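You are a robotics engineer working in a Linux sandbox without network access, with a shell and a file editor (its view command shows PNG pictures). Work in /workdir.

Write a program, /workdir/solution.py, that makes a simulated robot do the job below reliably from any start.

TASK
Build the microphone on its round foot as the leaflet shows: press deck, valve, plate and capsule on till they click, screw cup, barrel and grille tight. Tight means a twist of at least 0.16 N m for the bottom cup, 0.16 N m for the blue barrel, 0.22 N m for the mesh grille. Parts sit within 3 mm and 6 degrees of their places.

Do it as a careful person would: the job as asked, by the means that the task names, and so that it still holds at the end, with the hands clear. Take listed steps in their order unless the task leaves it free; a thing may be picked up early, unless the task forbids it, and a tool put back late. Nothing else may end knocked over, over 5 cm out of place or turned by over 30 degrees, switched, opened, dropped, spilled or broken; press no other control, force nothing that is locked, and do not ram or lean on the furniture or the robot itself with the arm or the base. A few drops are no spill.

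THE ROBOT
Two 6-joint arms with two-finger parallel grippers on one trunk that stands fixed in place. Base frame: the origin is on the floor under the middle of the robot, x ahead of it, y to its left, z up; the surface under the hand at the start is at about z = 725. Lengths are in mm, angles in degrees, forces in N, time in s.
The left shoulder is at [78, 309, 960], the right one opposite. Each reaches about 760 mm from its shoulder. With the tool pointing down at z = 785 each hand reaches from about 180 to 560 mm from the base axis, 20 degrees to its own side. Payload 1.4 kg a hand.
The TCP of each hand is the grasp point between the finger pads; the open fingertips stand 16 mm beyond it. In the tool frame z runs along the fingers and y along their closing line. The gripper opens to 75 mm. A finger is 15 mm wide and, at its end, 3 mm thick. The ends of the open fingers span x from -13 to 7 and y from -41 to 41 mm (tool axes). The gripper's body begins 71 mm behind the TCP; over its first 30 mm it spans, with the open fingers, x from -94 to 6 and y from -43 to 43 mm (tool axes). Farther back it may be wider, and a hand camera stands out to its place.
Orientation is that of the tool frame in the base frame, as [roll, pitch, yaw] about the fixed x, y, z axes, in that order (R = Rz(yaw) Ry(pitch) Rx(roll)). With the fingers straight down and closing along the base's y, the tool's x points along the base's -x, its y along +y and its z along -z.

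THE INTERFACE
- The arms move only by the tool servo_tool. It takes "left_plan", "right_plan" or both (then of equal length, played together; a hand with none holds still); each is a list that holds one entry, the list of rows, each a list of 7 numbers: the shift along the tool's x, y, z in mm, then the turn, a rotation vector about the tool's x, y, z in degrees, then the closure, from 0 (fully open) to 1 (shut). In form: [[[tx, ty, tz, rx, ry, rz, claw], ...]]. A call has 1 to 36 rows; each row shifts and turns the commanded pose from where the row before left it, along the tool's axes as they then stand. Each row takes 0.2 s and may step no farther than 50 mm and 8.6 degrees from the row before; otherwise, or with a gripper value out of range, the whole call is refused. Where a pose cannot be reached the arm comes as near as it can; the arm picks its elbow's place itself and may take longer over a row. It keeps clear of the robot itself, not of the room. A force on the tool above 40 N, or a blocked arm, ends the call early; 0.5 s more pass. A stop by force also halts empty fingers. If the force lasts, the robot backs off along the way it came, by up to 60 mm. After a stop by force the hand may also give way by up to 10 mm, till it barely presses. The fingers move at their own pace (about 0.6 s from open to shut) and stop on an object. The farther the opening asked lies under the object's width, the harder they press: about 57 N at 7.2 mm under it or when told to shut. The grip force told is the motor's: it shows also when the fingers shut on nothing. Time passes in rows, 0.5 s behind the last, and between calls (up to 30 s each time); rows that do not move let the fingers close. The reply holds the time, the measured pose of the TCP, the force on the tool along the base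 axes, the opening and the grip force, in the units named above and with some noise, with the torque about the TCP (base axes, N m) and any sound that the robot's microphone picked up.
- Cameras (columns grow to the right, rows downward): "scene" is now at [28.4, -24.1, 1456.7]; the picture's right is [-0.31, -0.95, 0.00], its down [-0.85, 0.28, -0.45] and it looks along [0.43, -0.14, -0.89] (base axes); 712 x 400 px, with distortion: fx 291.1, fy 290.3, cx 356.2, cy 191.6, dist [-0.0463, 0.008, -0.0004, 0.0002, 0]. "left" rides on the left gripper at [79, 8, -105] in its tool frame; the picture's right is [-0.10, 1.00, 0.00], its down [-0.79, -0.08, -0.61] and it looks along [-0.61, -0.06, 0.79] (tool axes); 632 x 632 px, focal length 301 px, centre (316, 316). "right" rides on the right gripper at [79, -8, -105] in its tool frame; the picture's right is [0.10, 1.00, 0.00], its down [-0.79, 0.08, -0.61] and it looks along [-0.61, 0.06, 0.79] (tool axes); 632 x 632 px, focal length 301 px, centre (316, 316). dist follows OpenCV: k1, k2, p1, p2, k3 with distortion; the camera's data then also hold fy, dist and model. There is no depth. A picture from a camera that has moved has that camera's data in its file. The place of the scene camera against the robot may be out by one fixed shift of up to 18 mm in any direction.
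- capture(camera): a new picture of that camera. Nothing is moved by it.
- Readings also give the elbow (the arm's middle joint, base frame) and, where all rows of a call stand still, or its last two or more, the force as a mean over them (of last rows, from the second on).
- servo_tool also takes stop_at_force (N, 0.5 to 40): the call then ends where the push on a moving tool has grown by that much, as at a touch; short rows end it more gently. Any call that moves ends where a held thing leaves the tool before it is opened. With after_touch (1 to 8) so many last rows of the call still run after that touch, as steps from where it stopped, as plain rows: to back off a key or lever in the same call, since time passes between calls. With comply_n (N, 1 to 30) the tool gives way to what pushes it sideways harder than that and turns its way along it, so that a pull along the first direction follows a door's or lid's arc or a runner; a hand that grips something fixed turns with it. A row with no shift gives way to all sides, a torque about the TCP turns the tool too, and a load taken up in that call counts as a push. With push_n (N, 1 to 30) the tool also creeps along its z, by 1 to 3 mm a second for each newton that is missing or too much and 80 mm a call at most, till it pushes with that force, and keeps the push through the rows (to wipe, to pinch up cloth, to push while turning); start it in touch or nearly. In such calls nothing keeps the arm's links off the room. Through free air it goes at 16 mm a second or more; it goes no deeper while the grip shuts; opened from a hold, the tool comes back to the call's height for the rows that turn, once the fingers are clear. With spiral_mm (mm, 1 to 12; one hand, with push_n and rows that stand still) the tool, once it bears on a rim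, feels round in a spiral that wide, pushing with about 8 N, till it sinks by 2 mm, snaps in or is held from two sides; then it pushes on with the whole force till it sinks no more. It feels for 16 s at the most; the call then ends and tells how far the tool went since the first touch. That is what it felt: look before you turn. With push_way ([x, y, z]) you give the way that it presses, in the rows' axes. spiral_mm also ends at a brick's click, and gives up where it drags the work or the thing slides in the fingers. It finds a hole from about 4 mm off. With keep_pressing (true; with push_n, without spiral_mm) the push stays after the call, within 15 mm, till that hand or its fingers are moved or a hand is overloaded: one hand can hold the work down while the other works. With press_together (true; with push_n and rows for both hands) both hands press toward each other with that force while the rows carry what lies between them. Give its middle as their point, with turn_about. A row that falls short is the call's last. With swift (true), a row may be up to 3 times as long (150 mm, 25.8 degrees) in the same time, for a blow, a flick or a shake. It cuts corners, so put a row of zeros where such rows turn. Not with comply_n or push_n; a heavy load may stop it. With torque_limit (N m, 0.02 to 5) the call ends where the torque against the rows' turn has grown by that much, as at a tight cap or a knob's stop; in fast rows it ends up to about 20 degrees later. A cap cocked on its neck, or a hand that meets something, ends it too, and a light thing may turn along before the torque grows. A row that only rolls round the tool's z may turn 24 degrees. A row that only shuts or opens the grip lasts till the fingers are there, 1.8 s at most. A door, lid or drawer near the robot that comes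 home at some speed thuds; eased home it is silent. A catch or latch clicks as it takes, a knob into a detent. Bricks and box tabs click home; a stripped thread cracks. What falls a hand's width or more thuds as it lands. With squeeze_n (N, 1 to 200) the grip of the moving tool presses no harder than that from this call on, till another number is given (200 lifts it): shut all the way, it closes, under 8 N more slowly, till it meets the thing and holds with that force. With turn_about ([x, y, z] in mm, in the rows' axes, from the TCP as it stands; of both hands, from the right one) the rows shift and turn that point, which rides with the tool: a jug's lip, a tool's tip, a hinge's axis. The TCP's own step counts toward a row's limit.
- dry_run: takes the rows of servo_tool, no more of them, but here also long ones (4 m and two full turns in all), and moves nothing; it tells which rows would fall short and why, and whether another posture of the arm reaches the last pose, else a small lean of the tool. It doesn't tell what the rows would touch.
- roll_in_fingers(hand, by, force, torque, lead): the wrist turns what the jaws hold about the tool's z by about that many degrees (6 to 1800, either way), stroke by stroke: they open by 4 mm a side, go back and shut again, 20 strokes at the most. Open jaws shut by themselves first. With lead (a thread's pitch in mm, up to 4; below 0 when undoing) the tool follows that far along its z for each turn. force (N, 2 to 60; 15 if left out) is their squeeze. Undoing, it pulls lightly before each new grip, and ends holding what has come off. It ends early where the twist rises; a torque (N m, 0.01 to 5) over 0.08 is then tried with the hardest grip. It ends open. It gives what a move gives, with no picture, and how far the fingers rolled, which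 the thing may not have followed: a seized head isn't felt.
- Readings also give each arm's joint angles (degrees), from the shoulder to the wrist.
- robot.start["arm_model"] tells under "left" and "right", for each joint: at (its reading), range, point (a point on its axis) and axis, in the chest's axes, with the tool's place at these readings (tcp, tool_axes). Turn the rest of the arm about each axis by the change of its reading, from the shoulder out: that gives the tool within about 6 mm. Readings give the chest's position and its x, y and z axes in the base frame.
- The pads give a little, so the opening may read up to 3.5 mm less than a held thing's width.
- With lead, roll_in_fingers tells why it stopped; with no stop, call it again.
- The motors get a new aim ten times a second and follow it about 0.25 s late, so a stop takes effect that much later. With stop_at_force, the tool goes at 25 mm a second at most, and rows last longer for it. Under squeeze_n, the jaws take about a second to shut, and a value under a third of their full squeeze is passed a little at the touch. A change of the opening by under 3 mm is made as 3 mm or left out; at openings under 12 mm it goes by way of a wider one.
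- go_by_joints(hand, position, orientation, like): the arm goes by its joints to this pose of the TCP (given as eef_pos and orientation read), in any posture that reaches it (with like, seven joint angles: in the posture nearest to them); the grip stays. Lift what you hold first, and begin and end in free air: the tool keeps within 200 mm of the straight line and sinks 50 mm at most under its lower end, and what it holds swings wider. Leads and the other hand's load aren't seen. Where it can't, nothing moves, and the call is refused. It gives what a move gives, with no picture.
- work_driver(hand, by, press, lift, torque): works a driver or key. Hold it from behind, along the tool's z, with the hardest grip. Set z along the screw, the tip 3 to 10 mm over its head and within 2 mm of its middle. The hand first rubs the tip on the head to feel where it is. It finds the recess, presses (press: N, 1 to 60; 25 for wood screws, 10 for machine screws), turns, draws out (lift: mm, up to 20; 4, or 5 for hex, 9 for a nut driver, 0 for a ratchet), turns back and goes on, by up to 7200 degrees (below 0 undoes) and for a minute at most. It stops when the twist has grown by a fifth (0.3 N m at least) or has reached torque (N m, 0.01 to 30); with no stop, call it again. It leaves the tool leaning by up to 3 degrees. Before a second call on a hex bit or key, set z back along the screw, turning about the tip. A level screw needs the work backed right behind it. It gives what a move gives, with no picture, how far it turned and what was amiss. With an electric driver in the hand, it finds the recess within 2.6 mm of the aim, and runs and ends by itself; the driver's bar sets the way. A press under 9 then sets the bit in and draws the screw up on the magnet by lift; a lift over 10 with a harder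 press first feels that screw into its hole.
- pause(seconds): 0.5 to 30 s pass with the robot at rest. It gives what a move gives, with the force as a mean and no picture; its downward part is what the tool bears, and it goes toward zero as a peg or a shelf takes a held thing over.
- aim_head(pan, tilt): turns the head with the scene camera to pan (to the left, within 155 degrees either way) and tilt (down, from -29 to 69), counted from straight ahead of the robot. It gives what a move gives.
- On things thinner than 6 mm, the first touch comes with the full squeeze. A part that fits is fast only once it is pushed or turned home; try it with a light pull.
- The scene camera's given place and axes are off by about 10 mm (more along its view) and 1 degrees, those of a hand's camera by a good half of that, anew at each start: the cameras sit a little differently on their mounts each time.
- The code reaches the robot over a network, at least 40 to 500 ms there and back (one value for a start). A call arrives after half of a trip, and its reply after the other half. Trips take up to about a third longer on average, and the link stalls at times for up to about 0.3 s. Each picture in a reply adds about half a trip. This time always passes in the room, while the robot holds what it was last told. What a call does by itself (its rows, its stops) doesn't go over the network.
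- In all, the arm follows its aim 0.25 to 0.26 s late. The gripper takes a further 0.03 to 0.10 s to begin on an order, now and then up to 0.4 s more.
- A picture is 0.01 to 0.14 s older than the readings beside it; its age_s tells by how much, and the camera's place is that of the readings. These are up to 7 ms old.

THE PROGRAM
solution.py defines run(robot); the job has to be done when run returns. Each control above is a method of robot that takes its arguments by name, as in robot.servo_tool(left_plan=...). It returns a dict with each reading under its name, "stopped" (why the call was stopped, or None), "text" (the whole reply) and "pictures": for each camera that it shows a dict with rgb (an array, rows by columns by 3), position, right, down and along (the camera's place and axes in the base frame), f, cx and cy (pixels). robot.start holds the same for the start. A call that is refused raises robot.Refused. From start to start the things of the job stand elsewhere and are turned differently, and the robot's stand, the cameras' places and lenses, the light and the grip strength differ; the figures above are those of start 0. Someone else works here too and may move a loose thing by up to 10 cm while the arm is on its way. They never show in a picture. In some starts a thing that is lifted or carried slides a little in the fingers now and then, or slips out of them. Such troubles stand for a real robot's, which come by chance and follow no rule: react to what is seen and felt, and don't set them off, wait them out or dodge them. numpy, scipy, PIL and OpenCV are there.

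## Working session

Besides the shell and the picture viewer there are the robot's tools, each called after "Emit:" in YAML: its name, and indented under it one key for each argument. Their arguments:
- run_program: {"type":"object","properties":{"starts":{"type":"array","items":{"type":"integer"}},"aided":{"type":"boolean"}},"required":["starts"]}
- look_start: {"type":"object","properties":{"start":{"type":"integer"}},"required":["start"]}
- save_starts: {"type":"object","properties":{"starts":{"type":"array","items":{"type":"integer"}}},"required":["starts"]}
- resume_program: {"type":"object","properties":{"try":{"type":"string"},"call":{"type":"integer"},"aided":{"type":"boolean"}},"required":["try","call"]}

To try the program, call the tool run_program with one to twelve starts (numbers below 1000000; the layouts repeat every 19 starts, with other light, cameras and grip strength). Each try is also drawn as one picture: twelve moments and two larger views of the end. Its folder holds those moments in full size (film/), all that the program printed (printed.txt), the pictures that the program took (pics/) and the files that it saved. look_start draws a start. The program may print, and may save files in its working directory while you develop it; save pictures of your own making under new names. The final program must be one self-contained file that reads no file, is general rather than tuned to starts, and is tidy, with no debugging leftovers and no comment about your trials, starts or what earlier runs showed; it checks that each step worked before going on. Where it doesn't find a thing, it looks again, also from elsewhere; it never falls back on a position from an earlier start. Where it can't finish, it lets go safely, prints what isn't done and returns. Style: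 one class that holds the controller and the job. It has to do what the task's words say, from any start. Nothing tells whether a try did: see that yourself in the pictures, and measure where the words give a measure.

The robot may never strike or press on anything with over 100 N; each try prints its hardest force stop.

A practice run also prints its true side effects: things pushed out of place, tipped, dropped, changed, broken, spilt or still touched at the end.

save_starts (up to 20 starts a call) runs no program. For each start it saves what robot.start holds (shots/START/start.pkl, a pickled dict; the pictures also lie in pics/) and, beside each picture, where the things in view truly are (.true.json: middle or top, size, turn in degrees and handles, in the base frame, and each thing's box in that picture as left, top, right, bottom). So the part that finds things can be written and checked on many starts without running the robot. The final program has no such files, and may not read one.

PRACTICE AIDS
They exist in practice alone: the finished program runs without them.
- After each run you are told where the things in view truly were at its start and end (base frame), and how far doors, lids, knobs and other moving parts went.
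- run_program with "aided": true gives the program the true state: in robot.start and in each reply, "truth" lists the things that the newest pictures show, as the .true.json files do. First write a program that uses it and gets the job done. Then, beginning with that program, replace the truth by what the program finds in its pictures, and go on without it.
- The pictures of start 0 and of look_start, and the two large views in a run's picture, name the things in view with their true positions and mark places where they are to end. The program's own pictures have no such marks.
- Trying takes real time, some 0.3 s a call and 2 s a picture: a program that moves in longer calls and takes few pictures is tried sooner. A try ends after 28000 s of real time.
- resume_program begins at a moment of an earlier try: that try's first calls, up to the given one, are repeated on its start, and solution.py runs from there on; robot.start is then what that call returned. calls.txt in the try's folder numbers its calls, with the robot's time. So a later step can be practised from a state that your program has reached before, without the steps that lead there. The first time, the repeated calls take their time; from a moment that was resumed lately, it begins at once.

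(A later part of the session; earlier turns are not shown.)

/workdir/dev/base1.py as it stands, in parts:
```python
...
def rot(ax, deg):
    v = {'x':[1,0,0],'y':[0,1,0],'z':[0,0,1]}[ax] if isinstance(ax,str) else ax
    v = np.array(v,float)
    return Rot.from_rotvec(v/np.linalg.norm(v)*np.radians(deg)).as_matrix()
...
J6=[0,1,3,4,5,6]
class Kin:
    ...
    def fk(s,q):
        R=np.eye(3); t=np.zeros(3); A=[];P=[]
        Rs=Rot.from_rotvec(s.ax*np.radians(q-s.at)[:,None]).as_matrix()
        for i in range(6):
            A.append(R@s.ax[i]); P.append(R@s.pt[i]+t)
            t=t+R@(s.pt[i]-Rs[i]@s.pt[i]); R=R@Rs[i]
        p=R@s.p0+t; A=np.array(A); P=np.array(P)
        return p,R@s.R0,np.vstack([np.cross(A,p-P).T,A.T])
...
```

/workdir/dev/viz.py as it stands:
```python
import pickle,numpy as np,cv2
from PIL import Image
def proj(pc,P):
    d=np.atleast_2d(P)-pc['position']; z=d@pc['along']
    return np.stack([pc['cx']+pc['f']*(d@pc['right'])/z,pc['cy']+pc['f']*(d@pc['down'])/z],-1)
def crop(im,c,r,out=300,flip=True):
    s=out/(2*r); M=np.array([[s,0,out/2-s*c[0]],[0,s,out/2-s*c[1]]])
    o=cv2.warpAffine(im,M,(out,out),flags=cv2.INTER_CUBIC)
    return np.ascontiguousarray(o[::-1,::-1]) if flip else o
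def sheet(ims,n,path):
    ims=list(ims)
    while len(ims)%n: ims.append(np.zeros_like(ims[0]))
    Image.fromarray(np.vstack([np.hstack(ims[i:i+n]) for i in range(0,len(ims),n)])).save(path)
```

View /tmp/v/a.png

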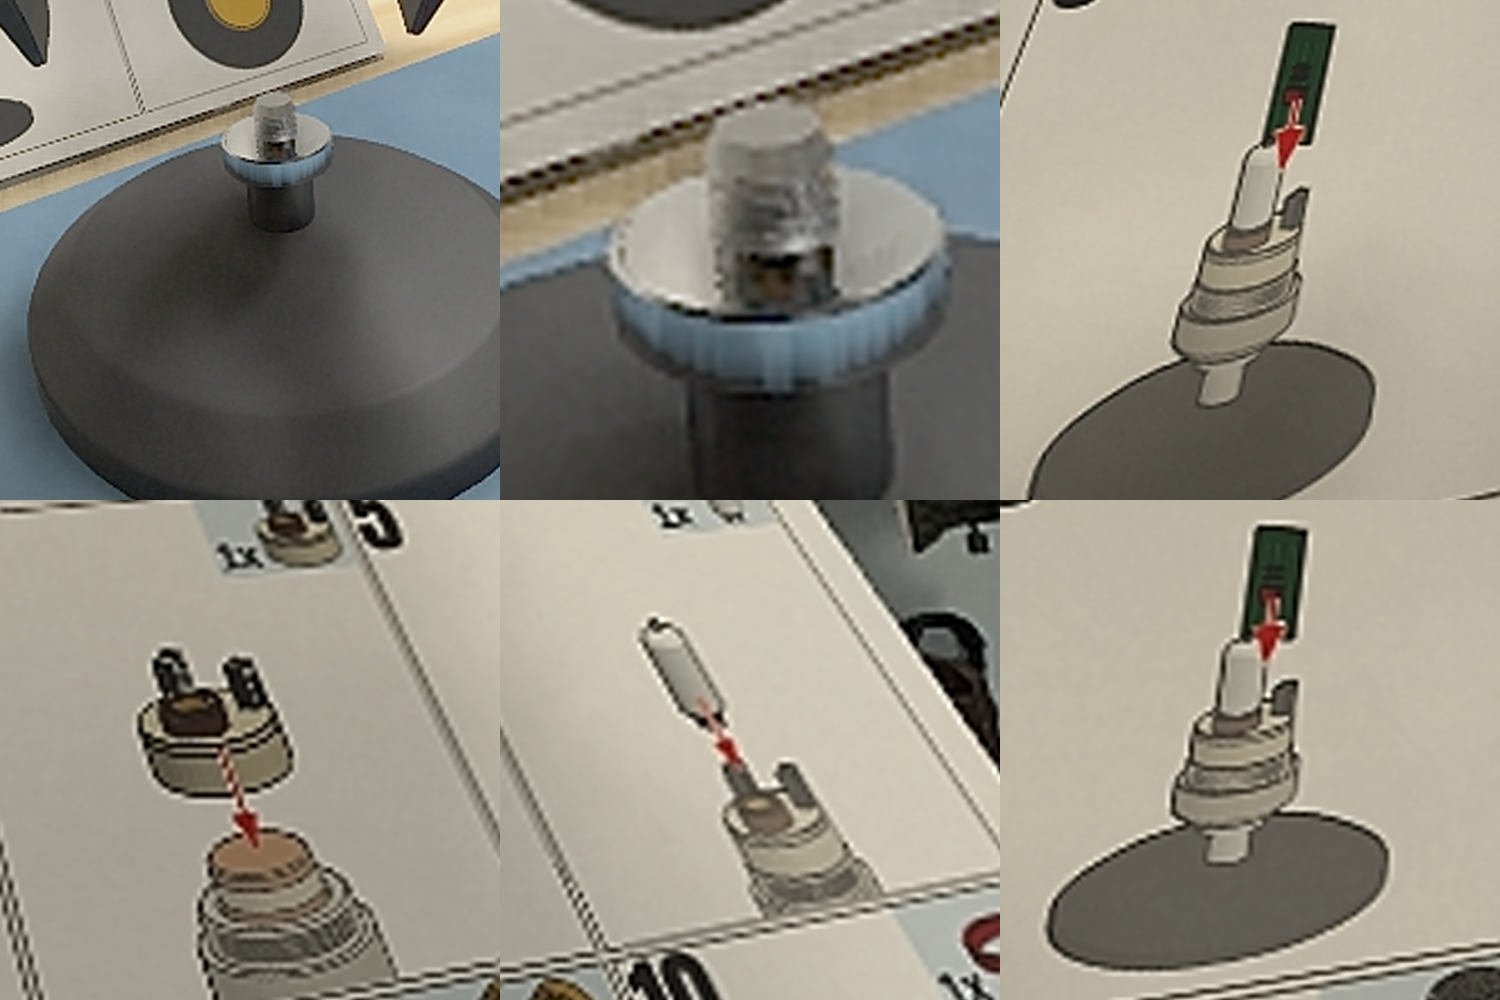

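```bash
cd /workdir; cat > dev/vis.py <<'E'
import numpy as np, cv2
from scipy.spatial.transform import Rotation as Rot
def turn(axis, deg):
    v = np.eye(3)['xyz'.index(axis)] if isinstance(axis, str) else np.asarray(axis, float)
    return cv2.Rodrigues(v / np.linalg.norm(v) * np.radians(deg))[0]
def frame(R=np.eye(3), p=(0, 0, 0)):
    T = np.eye(4); T[:3, :3] = R; T[:3, 3] = p; return T
def inv(T): return frame(T[:3, :3].T, -T[:3, :3].T @ T[:3, 3])
def apply(T, P): return P @ T[:3, :3].T + T[:3, 3]
def rotvec(R): return Rot.from_matrix(R).as_rotvec()
def nudge(x): return frame(cv2.Rodrigues(np.asarray(x[3:6], float))[0], x[:3])
def unit(v): return v / (np.linalg.norm(v, axis=-1, keepdims=True) + 1e-12)
CELL = 0.25
def lathe(profile, T=np.eye(4), base=None):
    """profile: (r, z, crease weight) counter-clockwise (out along the bottom, up the side)."""
    pr = np.array([tuple(v) + (1,) * (3 - len(v)) for v in profile], float)
    b = pr if base is None else np.array([v[:2] for v in base], float)
    seg = np.roll(pr[:, :2], -1, 0) - pr[:, :2]
    nrm = unit(np.c_[seg[:, 1], -seg[:, 0]])
    bl = np.linalg.norm(np.roll(b[:, :2], -1, 0) - b[:, :2], axis=1)
    rings, sides = [], []
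    for k, (r, z, w) in enumerate(pr):
        if b[k, 0] > 0:
            n = int(np.clip(b[k, 0] * 4, 12, 140)); a = (np.arange(n) + 0.37 * k) * 2 * np.pi / n
            rings.append(np.c_[a, np.tile([r, z, w, *nrm[k - 1], *nrm[k], k], (n, 1))])
        if abs(nrm[k, 0]) > 0.05 and b[k, 0] + b[(k + 1) % len(b), 0] > 0 or (base is not None and False):
            n = max(1, int(bl[k] / 1.6)); t = (np.arange(n) + 0.5) / n
            sides.append(np.c_[pr[k, :2] + t[:, None] * seg[k], np.tile([*nrm[k], k], (n, 1)), t])
    lo = pr[:, 1].min() - 2
    mask = np.zeros((int((pr[:, 1].max() + 2 - lo) / CELL), int((pr[:, 0].max() + 2) / CELL)), np.uint8)
    cv2.fillPoly(mask, [np.round((pr[:, :2] - [0, lo]) / CELL * 16 - 8).astype(np.int32)], 1, shift=4)
    mask[:, 0] = mask[:, 1]
    mask = cv2.erode(mask, np.ones((3, 3), np.uint8))
    return dict(T=T, rings=np.vstack(rings), sides=np.vstack(sides), mask=mask, lo=lo, profile=pr,
                mid=apply(T, np.array([0, 0, (pr[:, 1].min() + pr[:, 1].max()) / 2])),
                rad=np.hypot(pr[:, 0].max(), np.ptp(pr[:, 1]) / 2))
def block(lo, hi, w=1, step=1.6):
    lo, hi = np.array(lo, float), np.array(hi, float); P, D = [], []
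    for a in range(3):
        n = max(1, int((hi - lo)[a] / step))
        for i in (0, 1):
            for j in (0, 1):
                p = np.empty((n, 3)); p[:, a] = lo[a] + (np.arange(n) + 0.5) / n * (hi - lo)[a]
                p[:, (a + 1) % 3] = (lo, hi)[i][(a + 1) % 3]; p[:, (a + 2) % 3] = (lo, hi)[j][(a + 2) % 3]
                P.append(p); D.append(np.tile(np.eye(3)[a], (n, 1)))
    return dict(box=(lo, hi), P=np.vstack(P), D=np.vstack(D), w=w, mid=(lo + hi) / 2, rad=np.linalg.norm(hi - lo) / 2)
def body_edges(b, eye):
    """points, tangents, weights, tags (vertex, share of next vertex, dr direction)"""
    if 'box' in b:
        n = len(b['P']); return b['P'], b['D'], np.full(n, float(b['w'])), np.zeros((n, 5))
    e = apply(inv(b['T']), eye)
    a, r, z, w, n0r, n0z, n1r, n1z, k = b['rings'].T
    c, s = np.cos(a), np.sin(a); out = e[0] * c + e[1] * s - r; up = e[2] - z
    f0, f1 = n0r * out + n0z * up > 0, n1r * out + n1z * up > 0
    w = np.where(f0 != f1, 1., w * f0)
    P = [np.c_[r * c, r * s, z]]; D = [np.c_[-s, c, 0 * s]]; W = [w]; G = [np.c_[k, 0 * k, c, s, 0 * s]]
    r, z, nr, nz, k, t = b['sides'].T
    cs = (nr * r + nz * (z - e[2])) / (nr * max(np.hypot(e[0], e[1]), 1e-6))
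    for sg in (-1, 1):
        a = np.arctan2(e[1], e[0]) + sg * np.arccos(np.clip(cs, -1, 1)); c, s = np.cos(a), np.sin(a)
        P.append(np.c_[r * c, r * s, z]); D.append(np.c_[-nz * c, -nz * s, nr]); W.append(1. * ((np.abs(cs) < 1) & (nr > 0))); G.append(np.c_[k, t, c, s, 0 * s])
    return apply(b['T'], np.vstack(P)), np.vstack(D) @ b['T'][:3, :3].T, np.concatenate(W), np.vstack(G)
STEPS = np.cumsum(np.linspace(0.6, 3.2, 70))
def hidden(shape, P, eye):
    d = unit(eye - P); out = np.zeros(len(P), bool)
    for b in shape:
        if b.get('clear'): continue
        t = ((b['mid'] - P) * d).sum(1); miss = ((P + t[:, None] * d - b['mid']) ** 2).sum(1)
        i = np.flatnonzero((miss < b['rad'] ** 2) & (t > -b['rad']) & ~out)
        if not len(i): continue
        if 'box' in b:
            dd = np.where(np.abs(d[i]) < 1e-9, 1e-9, d[i])
            t0, t1 = (b['box'][0] + 0.15 - P[i]) / dd, (b['box'][1] - 0.15 - P[i]) / dd
            out[i] = np.maximum(np.minimum(t0, t1).max(1), 0) < np.maximum(t0, t1).min(1)
            continue
        half = np.sqrt(b['rad'] ** 2 - miss[i]); t0 = np.maximum(t[i] - half, 0)
        st = t0[:, None] + (t[i] + half - t0)[:, None] * (np.linspace(0.06, 1, 48) ** 1.6)
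        p = apply(inv(b['T']), P[i]); v = d[i] @ b['T'][:3, :3]
        rr = np.hypot(p[:, :1] + st * v[:, :1], p[:, 1:2] + st * v[:, 1:2]); zz = p[:, 2:] + st * v[:, 2:] - b['lo']
        h, w = b['mask'].shape
        out[i] = b['mask'][np.clip(zz / CELL, 0, h - 1).astype(int), np.minimum(rr / CELL, w - 1).astype(int)].any(1)
    return out
def outline(shape, eye):
    L = [body_edges(b, eye) for b in shape]
    P, D, W, G = (np.concatenate(x) for x in zip(*L))
    G = np.c_[np.concatenate([np.full(len(l[0]), i) for i, l in enumerate(L)]), G]
    k = W > 0; P, D, W, G = P[k], D[k], W[k], G[k]
    k = ~hidden(shape, P, eye)
    return P[k], D[k], W[k], G[k]
def prepare(pic):
    img = cv2.GaussianBlur(pic['rgb'].astype(np.float32), (0, 0), 0.7)
    return dict(rgb=pic['rgb'], f=pic['f'], c=np.array([pic['cx'], pic['cy']]) - 0.5,
                gx=cv2.Scharr(img, -1, 1, 0) / 32, gy=cv2.Scharr(img, -1, 0, 1) / 32)
def project(v, P): return v['c'] + v['f'] * P[..., :2] / np.maximum(P[..., 2:], 1)
def normals(P, D):
    t = unit(D[:, :2] * P[:, 2:] - P[:, :2] * D[:, 2:]); return np.c_[-t[:, 1], t[:, 0]]
def sample(img, uv, how=cv2.INTER_LINEAR):
    return cv2.remap(img, np.ascontiguousarray(uv, np.float32), None, how, borderMode=cv2.BORDER_CONSTANT)
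def edge_marks(v, uv, n, reach, keep=4):
    d = np.arange(-reach, reach + 0.1, 0.5); at = uv[:, None] + d[:, None] * n[:, None]
    gx, gy = sample(v['gx'], at, cv2.INTER_CUBIC), sample(v['gy'], at, cv2.INTER_CUBIC)
    nx, ny = n[:, None, :1], n[:, None, 1:]
    g = np.linalg.norm(gx * nx + gy * ny, axis=2); side = np.linalg.norm(gy * nx - gx * ny, axis=2)
    a, b, c = g[:, :-2], g[:, 1:-1], g[:, 2:]
    s = b ** 2 / (b ** 2 + 16 + 4 * side[:, 1:-1] ** 2) * ((b >= a) & (b > c))
    s = s * np.sqrt(b / (cv2.dilate(g.astype(np.float32), np.ones((1, 13), np.uint8))[:, 1:-1] + 1e-6))
    off = d[1:-1] + 0.25 * (a - c) / np.minimum(a - 2 * b + c, -1e-6)
    i = np.argsort(-s, 1)[:, :keep]
    s = np.take_along_axis(s, i, 1)
    return np.where(s > 0, np.take_along_axis(off, i, 1), 0), s
def assign(off, s, sigma):
    """soft choice among the marks: mean offset, weight"""
    w = s * np.exp(-0.5 * (off / sigma) ** 2); t = w.sum(1)
    return (w * off).sum(1) / (t + 1e-9), t / (t + 0.12), w.max(1)
def pixel_rows(v, P, n):
    """d(n.uv)/dP in the camera frame"""
    return v['f'] / P[:, 2:] * np.c_[n, -(n * P[:, :2]).sum(1) / P[:, 2]]
E
cat > dev/shapes.py <<'E'
from vis import *
PROF = dict(
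 foot=[[(0,0),(62,0),(62,7),(51,13,.3),(7,21,.2),(7,37,.2),(11,37),(11,41),(4.5,41,.3),(4.5,47.5,.3),(3.5,49),(0,49)]],
 cup=[[(0,0),(16,0),(23.5,5),(23.5,17),(20.5,17,.5),(20.5,26.5,.5),(19.5,28),(15,28),(14.4,27,.3),(14.4,18),(0,18)]],
 transformer=[[(0,0),(14,0),(14,12),(14,18),(14,21,.5),(13,22,.5),(0,22)]],
 deck=[[(0,0),(19.5,0),(19.5,15),(0,15)],[(5.7,15),(9,15),(9,22),(5.7,22)]],
 valve=[[(0,5),(9,5),(9,34,0),(7,38,0),(2,40,0),(1,42,0),(0,42)],[(0,10),(7,10),(7,11),(4.5,11),(4.5,27),(7,27),(7,28),(0,28)]],
 barrel=[[(21,0),(23.5,0),(23.5,3),(23.5,5.5),(23.5,85),(23.5,87),(23.5,91),(20.5,91),(20.5,108),(16.5,108),(16.5,100),(21,88)]],
 plate=[[(0,0),(16,0),(16,6),(19.5,6),(19.5,14),(3,14),(3,21.5,.5),(2,23,.5),(0,23)]],
 capsule=[[(3.3,0),(9,0),(9,12),(3.3,12)],[(0,-5.5),(12,-5.5,.5),(15,-5.5),(15,5.5),(12,5.5,.5),(0,5.5)]],
 ring=[[(21,0),(25,0),(25,9),(21,9)]],
 grille=[[(21,0),(23.5,0),(23.5,12),(23,53),(23.5,56),(21,60,0),(14,64,0),(6,65.7,0),(0,66),(0,12),(21,12)]],
 windscreen=[[(23,0),(30,0),(30,46,0),(26,54),(0,54),(0,45),(23,45)]],
)
OFFS=dict(deck=[np.eye(4),frame(p=(0,-8,0))],capsule=[np.eye(4),frame(turn('x',90),(0,0,25))])
def build(PROF=PROF,OFFS=OFFS):
    S={n:[lathe(p,OFFS.get(n,[np.eye(4)]*9)[i]) for i,p in enumerate(ps)] for n,ps in PROF.items()}
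    S['valve'][0]['clear']=True
    S['deck']+=[block((sg*12.5-2.5,5,15),(sg*12.5+2.5,11,30)) for sg in (-1,1)]
    S['card']=[block((-12,-.8,0),(12,.8,60)),block((-5,-6,17),(5,-.8,25),.5)]
    S['board']=[block((-340,-150,0),(340,150,12),step=6)]
    return S
FULL={'foot':'round microphone foot','cup':'bottom cup','transformer':'copper transformer','deck':'valve deck','valve':'slim glass valve','barrel':'blue barrel','plate':'capsule plate','capsule':'gold capsule','ring':'red trim ring','grille':'mesh grille','windscreen':'yellow windscreen','card':'green circuit card','board':'microphone parts board'}
HEIGHT=dict(foot=49,cup=28,transformer=22,deck=30,valve=42,barrel=108,plate=23,capsule=40,ring=9,grille=66,windscreen=54,card=60,board=24)
def cam_pose(pc):
    u,_,vt=np.linalg.svd(np.array([pc['right'],pc['down'],pc['along']]).T); return frame(u@vt,pc['position'])
def draw(im,v,shape,T,col=(255,0,255),z=1,o=(0,0)):
    P,D,W,G=outline(shape,inv(T)[:3,3]); P=apply(T,P); k=P[:,2]>20
    for u in (project(v,P[k])-o+.5)*z-.5:
        if 0<=u[0]<im.shape[1]-1 and 0<=u[1]<im.shape[0]-1: im[int(u[1]+.5):int(u[1]+.5)+1+(z>3),int(u[0]+.5):int(u[0]+.5)+1+(z>3)]=col
def zoom(v,items,c,r,out=400,gamma=0.8):
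    z=out/(2*r); o=np.array(c)-r
    M=np.array([[z,0,(.5-o[0])*z-.5],[0,z,(.5-o[1])*z-.5]])
    im=cv2.warpAffine((255*(v['rgb']/255.)**gamma).astype(np.uint8),M,(out,out),flags=cv2.INTER_CUBIC)
    for sh,T in items: draw(im,v,sh,T,z=z,o=o)
    return np.ascontiguousarray(im[::-1,::-1])
E
python3 - <<'E'
import sys; sys.path.insert(0,'dev')
from viz import *
from shapes import *
import time
S=build()
L=pickle.load(open('runs/006_start0/log.pkl','rb'))
tr={}
for l in L:
    for t in l['truth']: tr[t['name']]=t
poses={}
for n,f in FULL.items():
    t=tr[f]
    if t['tilt']<5: poses[n]=frame(turn('z',t['yaw']),[*t['centre'][:2],t['foot_top_z'][0]])
ims=[]
for i in (0,3,7,26,29,40):
    l=L[i]; v=prepare(l['pic']); C=cam_pose(l['pic'])
    t0=time.time()
    ims.append(zoom(v,[(S[n],inv(C)@T) for n,T in poses.items()],(316,316),316,560))
print(time.time()-t0)
sheet(ims,3,'/tmp/v/a.png')
for l in L[:53:4]:
    h=l['cam']; r=l['read']; T=frame(Rot.from_euler('xyz',r[h+'_orientation'],degrees=True).as_matrix(),r[h+'_eef_pos'])
    X=inv(T)@cam_pose(l['pic']); print(h,X[:3,3].round(2),np.degrees(rotvec(X[:3,:3])).round(2))
E
```

```text
0.043999671936035156
left [  79.71    6.55 -105.84] [-28.42 -31.42  91.85]
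left [  79.05    6.32 -104.71] [-28.5  -31.36  91.83]
left [  78.87    6.31 -104.53] [-28.4  -31.39  91.82]
left [  78.87    6.59 -104.5 ] [-28.43 -31.31  91.83]
left [  78.82    6.36 -105.  ] [-28.39 -31.37  91.85]
left [  79.67    6.72 -105.53] [-28.44 -31.39  91.82]
left [  80.45    6.49 -105.27] [-28.45 -31.42  91.78]
right [  79.     -7.71 -105.05] [-30.6  -27.81  81.13]
right [  79.02   -8.43 -104.63] [-30.52 -27.84  81.07]
right [  78.98   -7.12 -105.03] [-30.61 -27.72  81.14]
right [  78.84   -7.68 -104.15] [-30.63 -27.8   81.09]
right [  79.05   -7.23 -105.18] [-30.57 -27.83  81.16]
right [  78.57   -7.46 -105.04] [-30.63 -27.7   81.18]
right [  79.01   -7.29 -104.59] [-30.53 -27.7   81.19]
```

View /tmp/v/a.png

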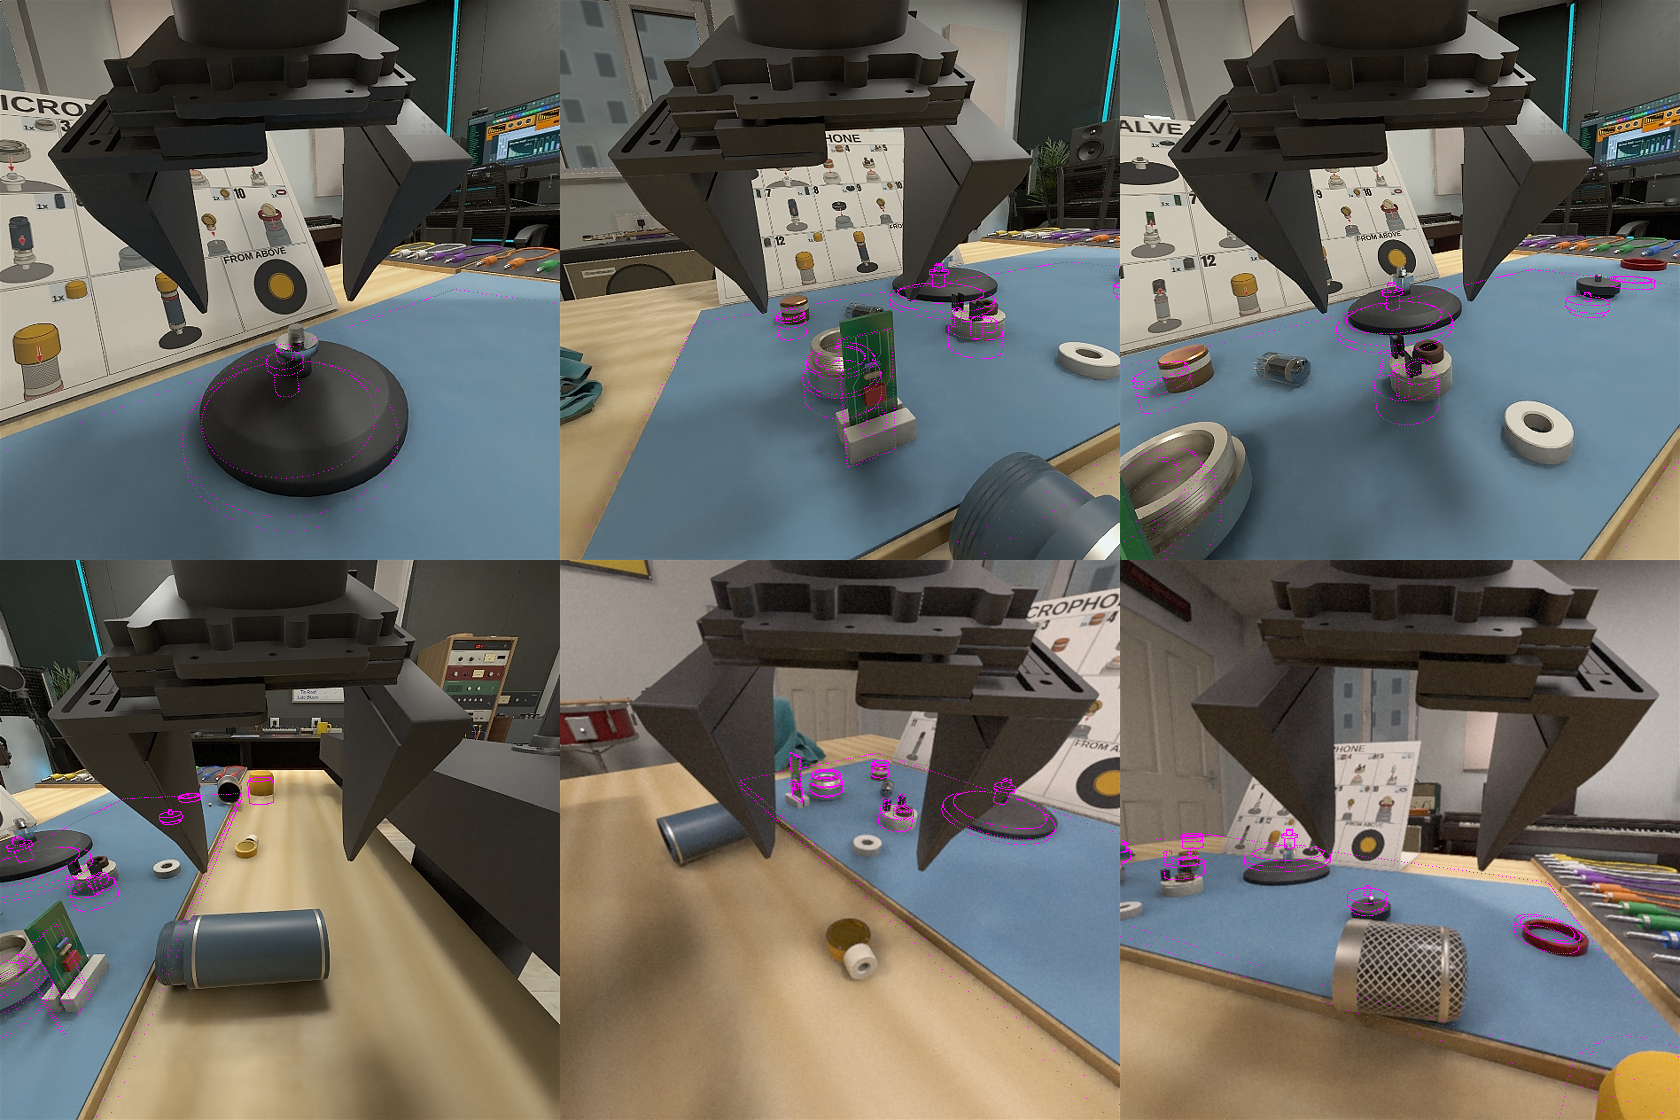

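```bash
cd /workdir; cat > dev/off.py <<'E'
from viz import *
from shapes import *
np.set_printoptions(precision=2, suppress=True, linewidth=200)
def gripmask(ims):
    a=np.array(ims).astype(np.float32); m=np.percentile(a.mean(3),85,axis=0)
    k=(cv2.GaussianBlur(m,(0,0),1.5)<90).astype(np.uint8); k[:270]=0
    k=cv2.morphologyEx(k,cv2.MORPH_CLOSE,np.ones((15,15),np.uint8)); k[500:]=1
    return cv2.dilate(k,np.ones((7,7),np.uint8))
def gather(v,C,S,poses,skip=()):
    """visible edge points in camera frame"""
    out=[]; Ci=inv(C)
    for n,T in poses.items():
        if n in skip: continue
        X=Ci@T
        if n!='board' and (X[2,3]<30 or np.abs(project(v,X[:3,3])-316).max()>420): continue
        P,D,W,G=outline(S[n],inv(X)[:3,3]); Pw=apply(T,P); Pc=apply(X,P); uv=project(v,Pc)
        k=(Pc[:,2]>30)&(np.abs(uv-315.5).max(1)<308)
        k[k]&=v['mask'][uv[k,1].astype(int),uv[k,0].astype(int)]==0
        for m,U in poses.items():
            if m!=n and m!='board' and k.any(): k[k]&=~hidden(S[m],apply(inv(U),Pw[k]),apply(inv(U),C[:3,3]))
        if k.sum()>3:
            W=W*np.minimum(1,(200/Pc[:,2]) if n!='board' else 1)
            out.append(dict(n=n,P=P[k],Pc=Pc[k],Dc=D[k]@X[:3,:3].T,W=W[k],G=G[k],X=X))
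    return out
def orient_maps(v,sig=1.5):
    M=[]
    for a in np.arange(8)*np.pi/8:
        c,s=np.cos(a),np.sin(a); g=np.linalg.norm(v['gx']*c+v['gy']*s,axis=2); t=np.linalg.norm(v['gy']*c-v['gx']*s,axis=2)
        m=(g**2/(g**2+25+6*t**2)).astype(np.float32); M.append(cv2.GaussianBlur(m,(0,0),sig)-cv2.GaussianBlur(m,(0,0),sig*4))
    return np.array(M)
def fit_cam(v,C,S,poses,sigmas=(5,4,3,2,1.5,1,1),prior=(10,5)):
    C0=C
    for sg in sigmas:
        g=gather(v,C,S,poses)
        if not g: return C,0,None
        P=np.vstack([x['Pc'] for x in g]); D=np.vstack([x['Dc'] for x in g]); W=np.concatenate([x['W'] for x in g])
        n=normals(P,D); off,s=edge_marks(v,project(v,P),n,int(2.5*sg+2)); a=pixel_rows(v,P,n)
        J=-np.c_[a,np.cross(P,a)]; x=np.zeros(6); E=inv(C0)@C; x0=np.r_[E[:3,3],rotvec(E[:3,:3])]
        Pr=np.diag([1/prior[0]**2]*3+[1/np.radians(prior[1])**2]*3)
        for it in range(5):
            r,w,sc=assign(off-(J@x)[:,None],s,sg); w=w*W/(sg**2*2)
            H=(J.T*w)@J+Pr; x=x+np.linalg.solve(H,J.T@(w*r)-Pr@(x+x0))
        C=C@nudge(x)
    return C,(sc*W).sum()/W.sum(),np.linalg.inv(H)
def search_cam(v,C,S,poses):
    M=orient_maps(v); g=gather(v,C,S,poses)
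    P=np.vstack([x['Pc'] for x in g])[::3]; D=np.vstack([x['Dc'] for x in g])[::3]; W=np.concatenate([x['W'] for x in g])[::3]
    n=normals(P,D); b=np.round(np.arctan2(n[:,1],n[:,0])/np.pi*8).astype(int)%8
    R=np.stack(np.meshgrid(np.arange(-6,6.1,.4),np.arange(-6,6.1,.4),np.arange(-4,4.1,1.)),-1).reshape(-1,3)
    Rm=Rot.from_rotvec(np.radians(R)).as_matrix().astype(np.float32)
    uv=np.clip(project(v,P.astype(np.float32)@Rm)+.5,0,631).astype(int)
    sc=M[b,uv[...,1],uv[...,0]]@W; res=[]
    for k in range(5):
        i=sc.argmax(); sc[np.linalg.norm(R-R[i],axis=1)<1.6]=-1e9
        res.append(fit_cam(v,C@frame(Rm[i].astype(float)),S,poses))
    return max(res,key=lambda r:r[1])
def fit_obj(v,C,shape,T,sigmas=(4,3,2,1.5,1,1),prior=(5,10)):
    Ci,sc,cov=fit_cam(v,inv(T)@C,{'o':shape},{'o':np.eye(4)},sigmas,(1e3,1e3)) if False else (None,None,None)
    T0=T
    for sg in sigmas:
        g=gather(v,C,{'o':shape},{'o':T})
        if not g: return T,0
        g=g[0]; P=g['Pc']; W=g['W']; n=normals(P,g['Dc']); off,s=edge_marks(v,project(v,P),n,int(2.5*sg+2)); a=pixel_rows(v,P,n)@g['X'][:3,:3]
        J=np.c_[a,np.cross(g['P'],a)]; x=np.zeros(6); E=inv(T0)@T; x0=np.r_[E[:3,3],rotvec(E[:3,:3])]
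        Pr=np.diag([1/prior[0]**2]*3+[1/np.radians(prior[1])**2]*3)
        for it in range(5):
            r,w,sc=assign(off-(J@x)[:,None],s,sg); w=w*W/(sg**2*2)
            x=x+np.linalg.solve((J.T*w)@J+Pr,J.T@(w*r)-Pr@(x+x0))
        T=T@nudge(x)
    return T,(sc*W).sum()/W.sum()
def tool_pose(r,h): return frame(Rot.from_euler('xyz',r[h+'_orientation'],degrees=True).as_matrix(),r[h+'_eef_pos'])
E
cat > /tmp/s1.py <<'E'
import sys; sys.path.insert(0,'dev')
from off import *
S=build()
L=pickle.load(open('runs/006_start0/log.pkl','rb'))
tr={}
for l in L:
    for t in l['truth']: tr[t['name']]=t
poses={}
for n,f in FULL.items():
    t=tr[f]
    if t['tilt']<5: poses[n]=frame(turn('z',t['yaw']),[*t['centre'][:2],t['foot_top_z'][0]])
masks={h:gripmask([l['pic']['rgb'] for l in L if l['cam']==h]) for h in ('left','right')}
pickle.dump(masks,open('/tmp/masks.pkl','wb'))
res=[]
for i,l in enumerate(L):
    v=prepare(l['pic']); v['mask']=masks[l['cam']]; C=cam_pose(l['pic'])
    C1,sc,cov=search_cam(v,C,S,poses); res.append(C1)
    T=tool_pose(l['read'],l['cam']); E=C1@inv(C)
    print(i,l['cam'][0],'%.2f'%sc,'tcp shift',apply(E,T[:3,3])-T[:3,3],'rot(tool)',np.degrees(rotvec(E[:3,:3]))@T[:3,:3],np.array(l['read'][l['cam']+'_joint angles'])[[0,1,3,4,5,6]].round(0))
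pickle.dump((res,poses),open('/tmp/s1.pkl','wb'))
E
time python3 /tmp/s1.py
```

```text
0 l 0.52 tcp shift [ 1.06  6.81 -9.29] rot(tool) [-2.62  3.61 -1.42] [28. 50. 75. 13. 90. -0.]
1 l 0.56 tcp shift [-1.26  1.71  3.06] rot(tool) [-1.38  2.24  0.13] [15. 54. 61. 64. 90. -1.]
2 l 0.60 tcp shift [-3.5   2.83 -1.43] rot(tool) [-1.34  2.58  0.14] [ 15.  32. 102.  28.  90.  -1.]
3 l 0.59 tcp shift [-2.8   2.68 -7.31] rot(tool) [-1.34  2.62  0.12] [ 15.  18. 134. -12.  90.  -1.]
4 l 0.61 tcp shift [-2.26  4.53 -2.69] rot(tool) [ 1.6   1.82 -1.3 ] [ 10.  30. 104.  32.  64. -62.]
5 l 0.61 tcp shift [-0.31  3.25 -2.51] rot(tool) [-3.16 -0.23  1.21] [ 20.  30. 104.  32. 116.  61.]
6 l 0.62 tcp shift [ 0.18  9.09 -3.01] rot(tool) [-1.69  2.7  -0.15] [28. 44. 80. 37. 91.  1.]
7 l 0.63 tcp shift [ 0.95  8.62 -8.09] rot(tool) [-1.6   2.8  -0.09] [ 28.  27. 119.  -6.  90.   0.]
8 l 0.52 tcp shift [ 0.54  8.6  -2.21] rot(tool) [ 1.94  2.11 -1.46] [ 24.  42.  85.  40.  64. -61.]
9 l 0.57 tcp shift [ 1.8   6.19 -3.42] rot(tool) [-3.51 -0.19  1.2 ] [ 33.  42.  85.  40. 116.  61.]
10 l 0.64 tcp shift [-2.43  2.94 -2.72] rot(tool) [-1.5   2.52  0.13] [18. 49. 72. 40. 91.  0.]
11 l 0.62 tcp shift [-1.38  3.01 -8.15] rot(tool) [-1.31  2.77  0.15] [ 18.  31. 112.  -4.  90.   0.]
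12 l 0.61 tcp shift [-1.57  4.37 -3.64] rot(tool) [ 1.57  1.77 -1.29] [ 13.  48.  74.  44.  64. -61.]
13 l 0.62 tcp shift [ 0.64  3.82 -3.03] rot(tool) [-3.24 -0.1   1.23] [ 22.  48.  74.  45. 116.  61.]
14 l 0.67 tcp shift [-4.02  0.01 -2.39] rot(tool) [-1.94  2.22 -0.08] [10. 57. 56. 46. 91.  0.]
15 l 0.66 tcp shift [-3.43  0.4  -7.1 ] rot(tool) [-1.78  2.97 -0.03] [ 10.  37. 103.  -0.  90.   0.]
16 l 0.61 tcp shift [-1.54  2.75 -4.6 ] rot(tool) [ 1.89  1.6  -1.42] [  6.  55.  61.  50.  64. -61.]
17 l 0.78 tcp shift [-0.23  1.11 -3.14] rot(tool) [-3.25 -0.37  1.53] [ 14.  54.  62.  50. 116.  61.]
18 l 0.63 tcp shift [-1.36  5.14  4.93] rot(tool) [-1.52  2.64 -0.23] [16. 44. 78. 58. 91.  0.]
19 l 0.63 tcp shift [-3.49  5.06 -1.35] rot(tool) [-1.65  2.5  -0.23] [ 16.  22. 112.  26.  90.   0.]
20 l 0.62 tcp shift [-2.33  5.14 -7.17] rot(tool) [-1.62  2.75 -0.17] [ 16.   6. 144. -10.  90.   0.]
21 l 0.63 tcp shift [-2.44  4.95 -2.72] rot(tool) [ 1.58  1.75 -1.22] [ 10.  21. 116.  31.  64. -62.]
22 l 0.59 tcp shift [-0.67  2.78 -1.98] rot(tool) [-3.21 -0.25  1.28] [ 22.  20. 116.  31. 116.  62.]
23 l 0.60 tcp shift [-0.24  7.22  5.18] rot(tool) [-1.75  2.78 -0.43] [ 26.  26. 111.  44.  90.   0.]
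24 l 0.65 tcp shift [-2.29  8.14  0.18] rot(tool) [-1.48  2.94 -0.32] [ 26.   7. 138.  16.  90.   0.]
25 l 0.60 tcp shift [-1.68  5.89 -8.48] rot(tool) [-1.56  2.66 -0.02] [ 27. -23. 163.  -2.  90.   0.]
26 l 0.55 tcp shift [-0.44  8.   -3.79] rot(tool) [ 1.35  1.61 -1.41] [ 17.  -2. 140.  32.  63. -67.]
27 l 0.59 tcp shift [ 1.05  5.36 -0.64] rot(tool) [-3.6  -0.31  1.13] [ 36.  -2. 139.  32. 117.  67.]
28 r 0.57 tcp shift [ -5.34   4.38 -10.67] rot(tool) [-0.72 -2.47  2.38] [47. 49. 72. 60. 89. -1.]
29 r 0.60 tcp shift [-4.3   5.1  -6.09] rot(tool) [-0.68 -2.17  2.05] [ 47.  26. 111.  24.  90.  -0.]
30 r 0.54 tcp shift [-5.09  5.75 -0.47] rot(tool) [-0.75 -1.96  1.82] [ 47.  10. 145. -16.  90.   0.]
31 r 0.56 tcp shift [-2.25  4.71 -6.25] rot(tool) [-1.72  0.14  2.86] [ 56.  26. 112.  31. 117.  65.]
32 r 0.53 tcp shift [-9.63  1.71 -2.73] rot(tool) [ 1.88 -1.49  1.38] [ 40.  26. 112.  30.  63. -65.]
33 r 0.70 tcp shift [-3.36  5.3  -7.  ] rot(tool) [-0.84 -2.87  2.22] [18. 66. 40. 74. 89. -1.]
34 r 0.71 tcp shift [-1.33  5.87 -3.22] rot(tool) [-0.91 -2.55  1.98] [18. 37. 93. 31. 90. -0.]
35 r 0.60 tcp shift [-1.37  5.59  1.85] rot(tool) [-0.86 -2.26  1.89] [ 18.  23. 127. -11.  90.  -0.]
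36 r 0.70 tcp shift [ 1.76  1.33 -2.84] rot(tool) [-2.08  0.13  3.24] [ 23.  35.  96.  35. 116.  62.]
37 r 0.57 tcp shift [-4.93  1.94  0.67] rot(tool) [ 1.58 -1.67  1.31] [ 12.  35.  96.  36.  64. -62.]
38 r 0.61 tcp shift [-1.43  4.38 -6.94] rot(tool) [-0.96 -2.93  2.49] [12. 36. 93. 51. 89. -1.]
39 r 0.61 tcp shift [-0.8   4.65 -3.15] rot(tool) [-0.75 -2.81  2.35] [ 12.  16. 123.  21.  89.  -0.]
40 r 0.60 tcp shift [-0.13  4.67  2.56] rot(tool) [-0.68 -2.44  2.13] [ 13.  -0. 152. -14.  90.  -0.]
41 r 0.58 tcp shift [4.06 1.11 0.02] rot(tool) [-1.26  1.6   2.33] [ 20.  15. 126.  28. 117.  64.]
42 r 0.56 tcp shift [-6.13  2.81  0.62] rot(tool) [ 1.98 -1.94  1.29] [  6.  14. 126.  27.  63. -63.]
43 r 0.63 tcp shift [ 4.35  5.7  -4.01] rot(tool) [0.82 0.66 2.48] [-4. 61. 47. 71. 89. -0.]
44 r 0.66 tcp shift [ 1.08  3.46 -0.65] rot(tool) [-0.87 -2.82  2.16] [-4. 35. 97. 29. 90. -0.]
45 r 0.62 tcp shift [0.97 3.51 3.42] rot(tool) [-0.75 -2.5   1.98] [ -4.  19. 132. -13.  90.  -0.]
46 r 0.64 tcp shift [ 1.74 -4.52 -0.35] rot(tool) [-5.61  2.58 -0.88] [  2.  34.  99.  35. 117.  63.]
47 r 0.54 tcp shift [-2.97  1.79  1.99] rot(tool) [ 1.52 -1.95  1.21] [-10.  34.  99.  35.  63. -63.]
48 r 0.56 tcp shift [ 1.77  1.93 -2.39] rot(tool) [-1.24 -1.7   2.58] [ -7.  23. 116.  42.  89.  -1.]
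49 r 0.48 tcp shift [3.65 1.46 2.64] rot(tool) [-1.06 -1.16  2.57] [ -7.   4. 140.  16.  90.  -0.]
50 r 0.48 tcp shift [5.47 2.85 8.02] rot(tool) [-1.01 -0.66  2.17] [ -6. -28. 166.   1.  90.  -0.]
51 r 0.47 tcp shift [5.08 3.26 6.93] rot(tool) [-1.11 -1.24  2.24] [  1. -30. 165.   3.  95.   6.]
52 r 0.46 tcp shift [5.51 1.78 8.89] rot(tool) [-0.82 -0.74  2.18] [-14. -30. 165.   3.  86.  -6.]
real	1m51.175s
user	1m49.976s
sys	0m6.285s
```

```bash
cd /workdir; cat >> dev/off.py <<'E'
from base1 import Kin,J6
from scipy.optimize import least_squares
def grav(K,q):
    """gravity torque basis per joint (Nm), rough masses"""
    R=np.eye(3); t=np.zeros(3); A=[];P=[]
    Rs=Rot.from_rotvec(K.ax*np.radians(q-K.at)[:,None]).as_matrix()
    for i in range(6):
        A.append(R@K.ax[i]); P.append(R@K.pt[i]+t); t=t+R@(K.pt[i]-Rs[i]@K.pt[i]); R=R@Rs[i]
    p=R@K.p0+t; Rt=R@K.R0
    ms=[(1,1.2,(P[1]+P[2])/2),(2,.9,(P[2]+P[3])/2),(3,.45,(P[3]+P[4])/2),(4,.35,P[5]),(5,.8,p+Rt@[-35,0,-90])]
    return np.array([sum(m*9.81e-3*np.cross(c-P[j],[0,0,-1])@A[j] for k,m,c in ms if k>=j) for j in range(6)])
E
cat > /tmp/s2.py <<'E'
import sys; sys.path.insert(0,'dev')
from off import *
S=build()
L=pickle.load(open('runs/006_start0/log.pkl','rb')); res,poses=pickle.load(open('/tmp/s1.pkl','rb')); masks=pickle.load(open('/tmp/masks.pkl','rb'))
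d=pickle.load(open('shots/0/start.pkl','rb'))
tr={}
for l in L:
    for t in l['truth']: tr[t['name']]=t
V=[]
for l in L:
    v=prepare(l['pic']); v['mask']=masks[l['cam']]; V.append(v)
for h in ('left','right'):
    K=Kin(d['arm_model'][h],np.array(d['chest position']))
    I=[i for i,l in enumerate(L) if l['cam']==h]
    Q=[np.array(L[i]['read'][h+'_joint angles'])[J6] for i in I]; G=[grav(K,q) for q in Q]
    X0=inv(tool_pose(L[I[0]]['read'],h))@cam_pose(L[I[0]]['pic'])
    def pred(x,j):
        p,R,_=K.fk(Q[j]); p1,R1,_=K.fk(Q[j]+x[:6]+x[6:12]*G[j])
        return frame(R1,p1)@inv(frame(R,p))@tool_pose(L[I[j]]['read'],h)@X0@nudge(x[12:18]*[1,1,1,.01745,.01745,.01745])
    def f(x):
        r=[]
        for j,i in enumerate(I):
            E=inv(pred(x,j))@res[i]; r+=[*E[:3,3],*np.degrees(rotvec(E[:3,:3]))*4]
        return np.r_[r,x[:6]/2,x[6:12]/.3,x[12:15]/5,x[15:]/.6]
    o=least_squares(f,np.zeros(18),loss='cauchy'); print(h,o.x[:6],o.x[6:12],o.x[12:],np.median(np.abs(o.fun[:-18].reshape(-1,6)),0))
    for j,i in enumerate(I): res[i]=fit_cam(V[i],pred(o.x,j),S,poses,(2,1.5,1,1),(2,.5))[0]
for n in ('valve','barrel','capsule','grille'):
    t=tr[FULL[n]]; I=[i for i,l in enumerate(L) if l['name']==n][:3]; best=[]
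    for yaw in range(0,360,12):
        R=turn('z',yaw)@turn('x',t['tilt']); T=frame(R,t['centre']-R@[0,0,HEIGHT[n]/2])
        T1,sc=fit_obj(V[I[0]],res[I[0]],S[n],T,(3,2,1.5,1),(1,5)); 
        sc+=sum(fit_obj(V[i],res[i],S[n],T1,(1,),(.1,.1))[1] for i in I[1:]); best.append((sc,yaw,T1))
    best.sort(key=lambda b:-b[0]); print(n,[(round(b[0],2),b[1]) for b in best[:5]]); poses[n]=best[0][2]
pickle.dump((res,poses),open('/tmp/s2.pkl','wb'))
ims=[]
for n in FULL:
    if n=='board': continue
    I=[i for i,l in enumerate(L) if l['name']==n]
    for i in (I[len(I)//2],):
        X=inv(res[i])@poses[n]; c=apply(X,np.array([0,0,HEIGHT[n]/2])); ims.append(zoom(V[i],[(S[n],X)],project(V[i],c),(max(tr[FULL[n]]['size'])*.62+5)*301/np.linalg.norm(c),400))
sheet(ims,4,'/tmp/v/a.png')
E
time python3 /tmp/s2.py
```

```text
left [0.1 1.8 0.7 3.2 1.2 0.2] [ 0.   0.  -0.6  0.2 -1.5  0. ] [-0.3 -0.3 -1.1 -0.   0.3  0.2] [0.7 0.8 0.8 0.6 0.7 0.4]
right [-0.1 -1.   1.  -3.2 -1.1  2. ] [ 0.  -0.1  0.3 -0.   0.1 -0. ] [ 1.9 -2.8  4.   0.1 -0.2 -0.1] [1.8 3.4 1.3 1.5 0.5 0.6]Traceback (most recent call last):
  File "/tmp/s2.py", line 31, in <module>
    T1,sc=fit_obj(V[I[0]],res[I[0]],S[n],T,(3,2,1.5,1),(1,5));
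                    ~^^^
IndexError: list index out of range

real	0m23.506s
user	0m22.259s
sys	0m1.144s
```

View /tmp/v/a.png

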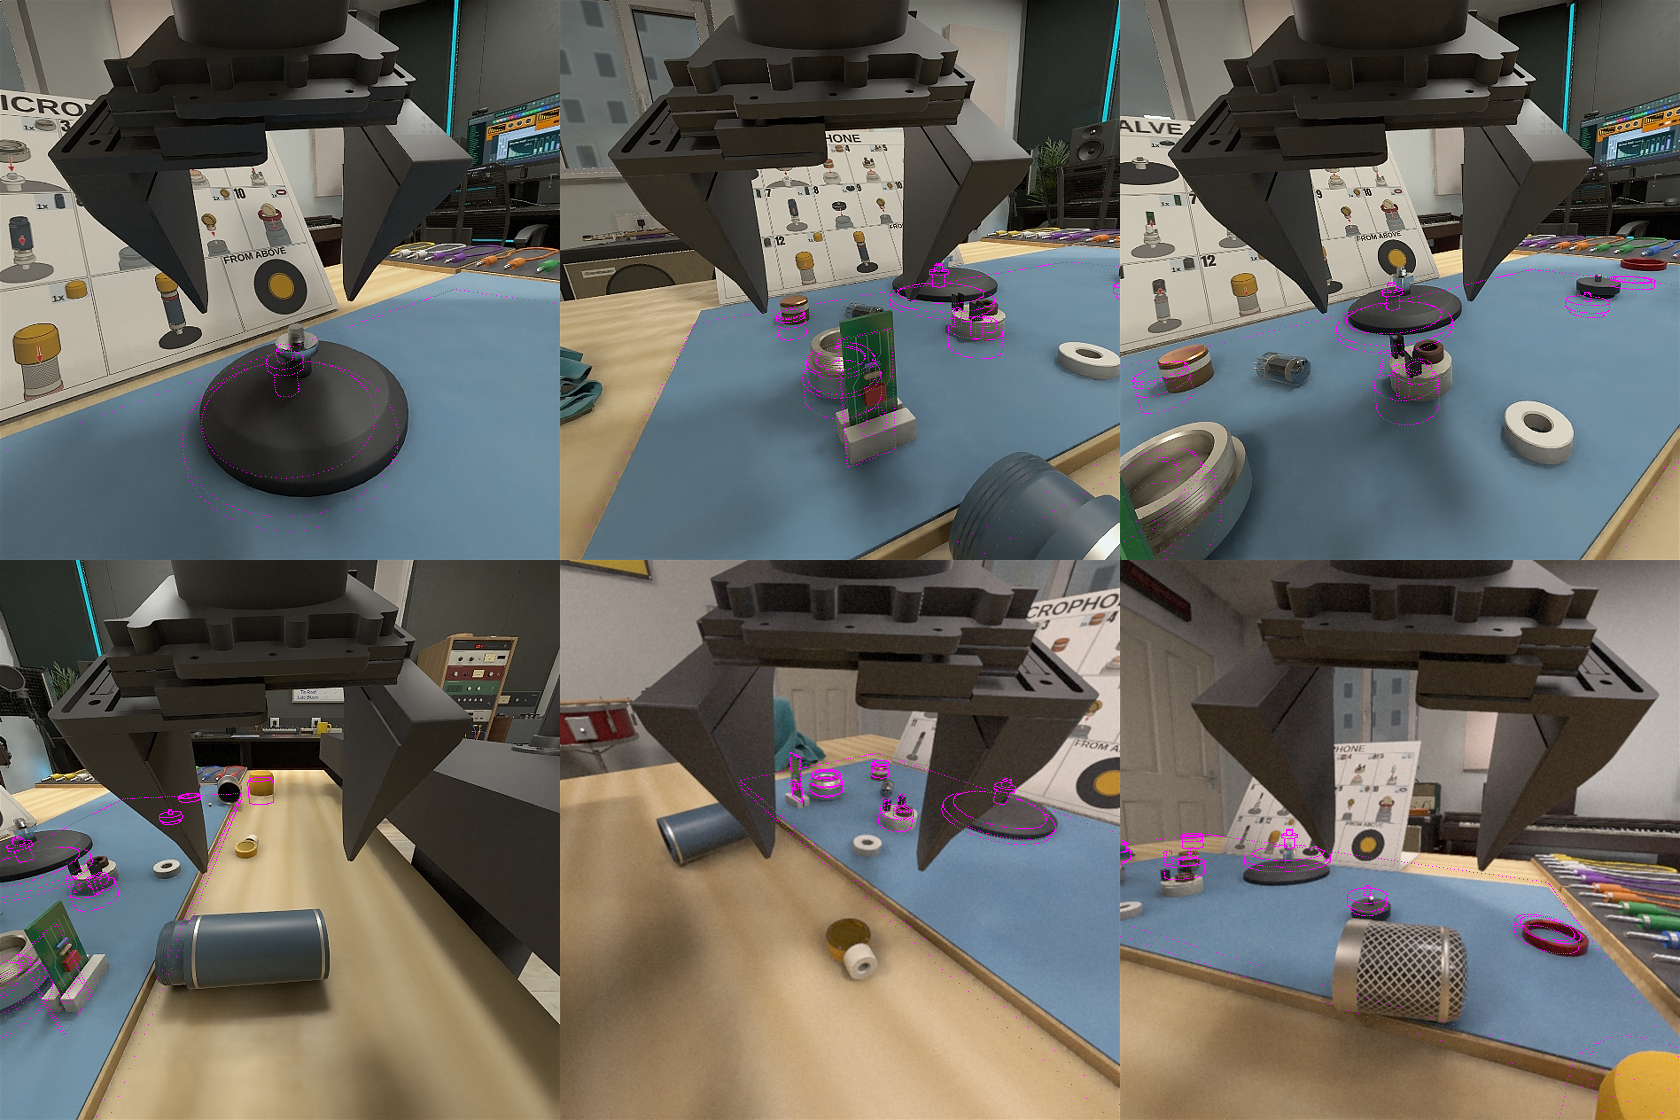

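```bash
cd /workdir; sed -i "s/l\['name'\]==n\]/l['name']==FULL[n]]/g" /tmp/s2.py; time python3 /tmp/s2.py
```

```text
left [0.1 1.8 0.7 3.2 1.2 0.2] [ 0.   0.  -0.6  0.2 -1.5  0. ] [-0.3 -0.3 -1.1 -0.   0.3  0.2] [0.7 0.8 0.8 0.6 0.7 0.4]
right [-0.1 -1.   1.  -3.2 -1.1  2. ] [ 0.  -0.1  0.3 -0.   0.1 -0. ] [ 1.9 -2.8  4.   0.1 -0.2 -0.1] [1.8 3.4 1.3 1.5 0.5 0.6]
valve [(np.float64(1.34), 132), (np.float64(1.28), 120), (np.float64(1.17), 312), (np.float64(1.12), 108), (np.float64(1.11), 300)]
barrel [(np.float64(1.06), 96), (np.float64(0.95), 84), (np.float64(0.6), 276), (np.float64(0.56), 108), (np.float64(0.56), 264)]
capsule [(np.float64(0.93), 168), (np.float64(0.92), 156), (np.float64(0.8), 180), (np.float64(0.74), 120), (np.float64(0.73), 108)]
grille [(np.float64(1.09), 12), (np.float64(0.94), 0), (np.float64(0.76), 192), (np.float64(0.7), 348), (np.float64(0.67), 24)]
real	0m31.172s
user	0m30.254s
sys	0m1.098s
```

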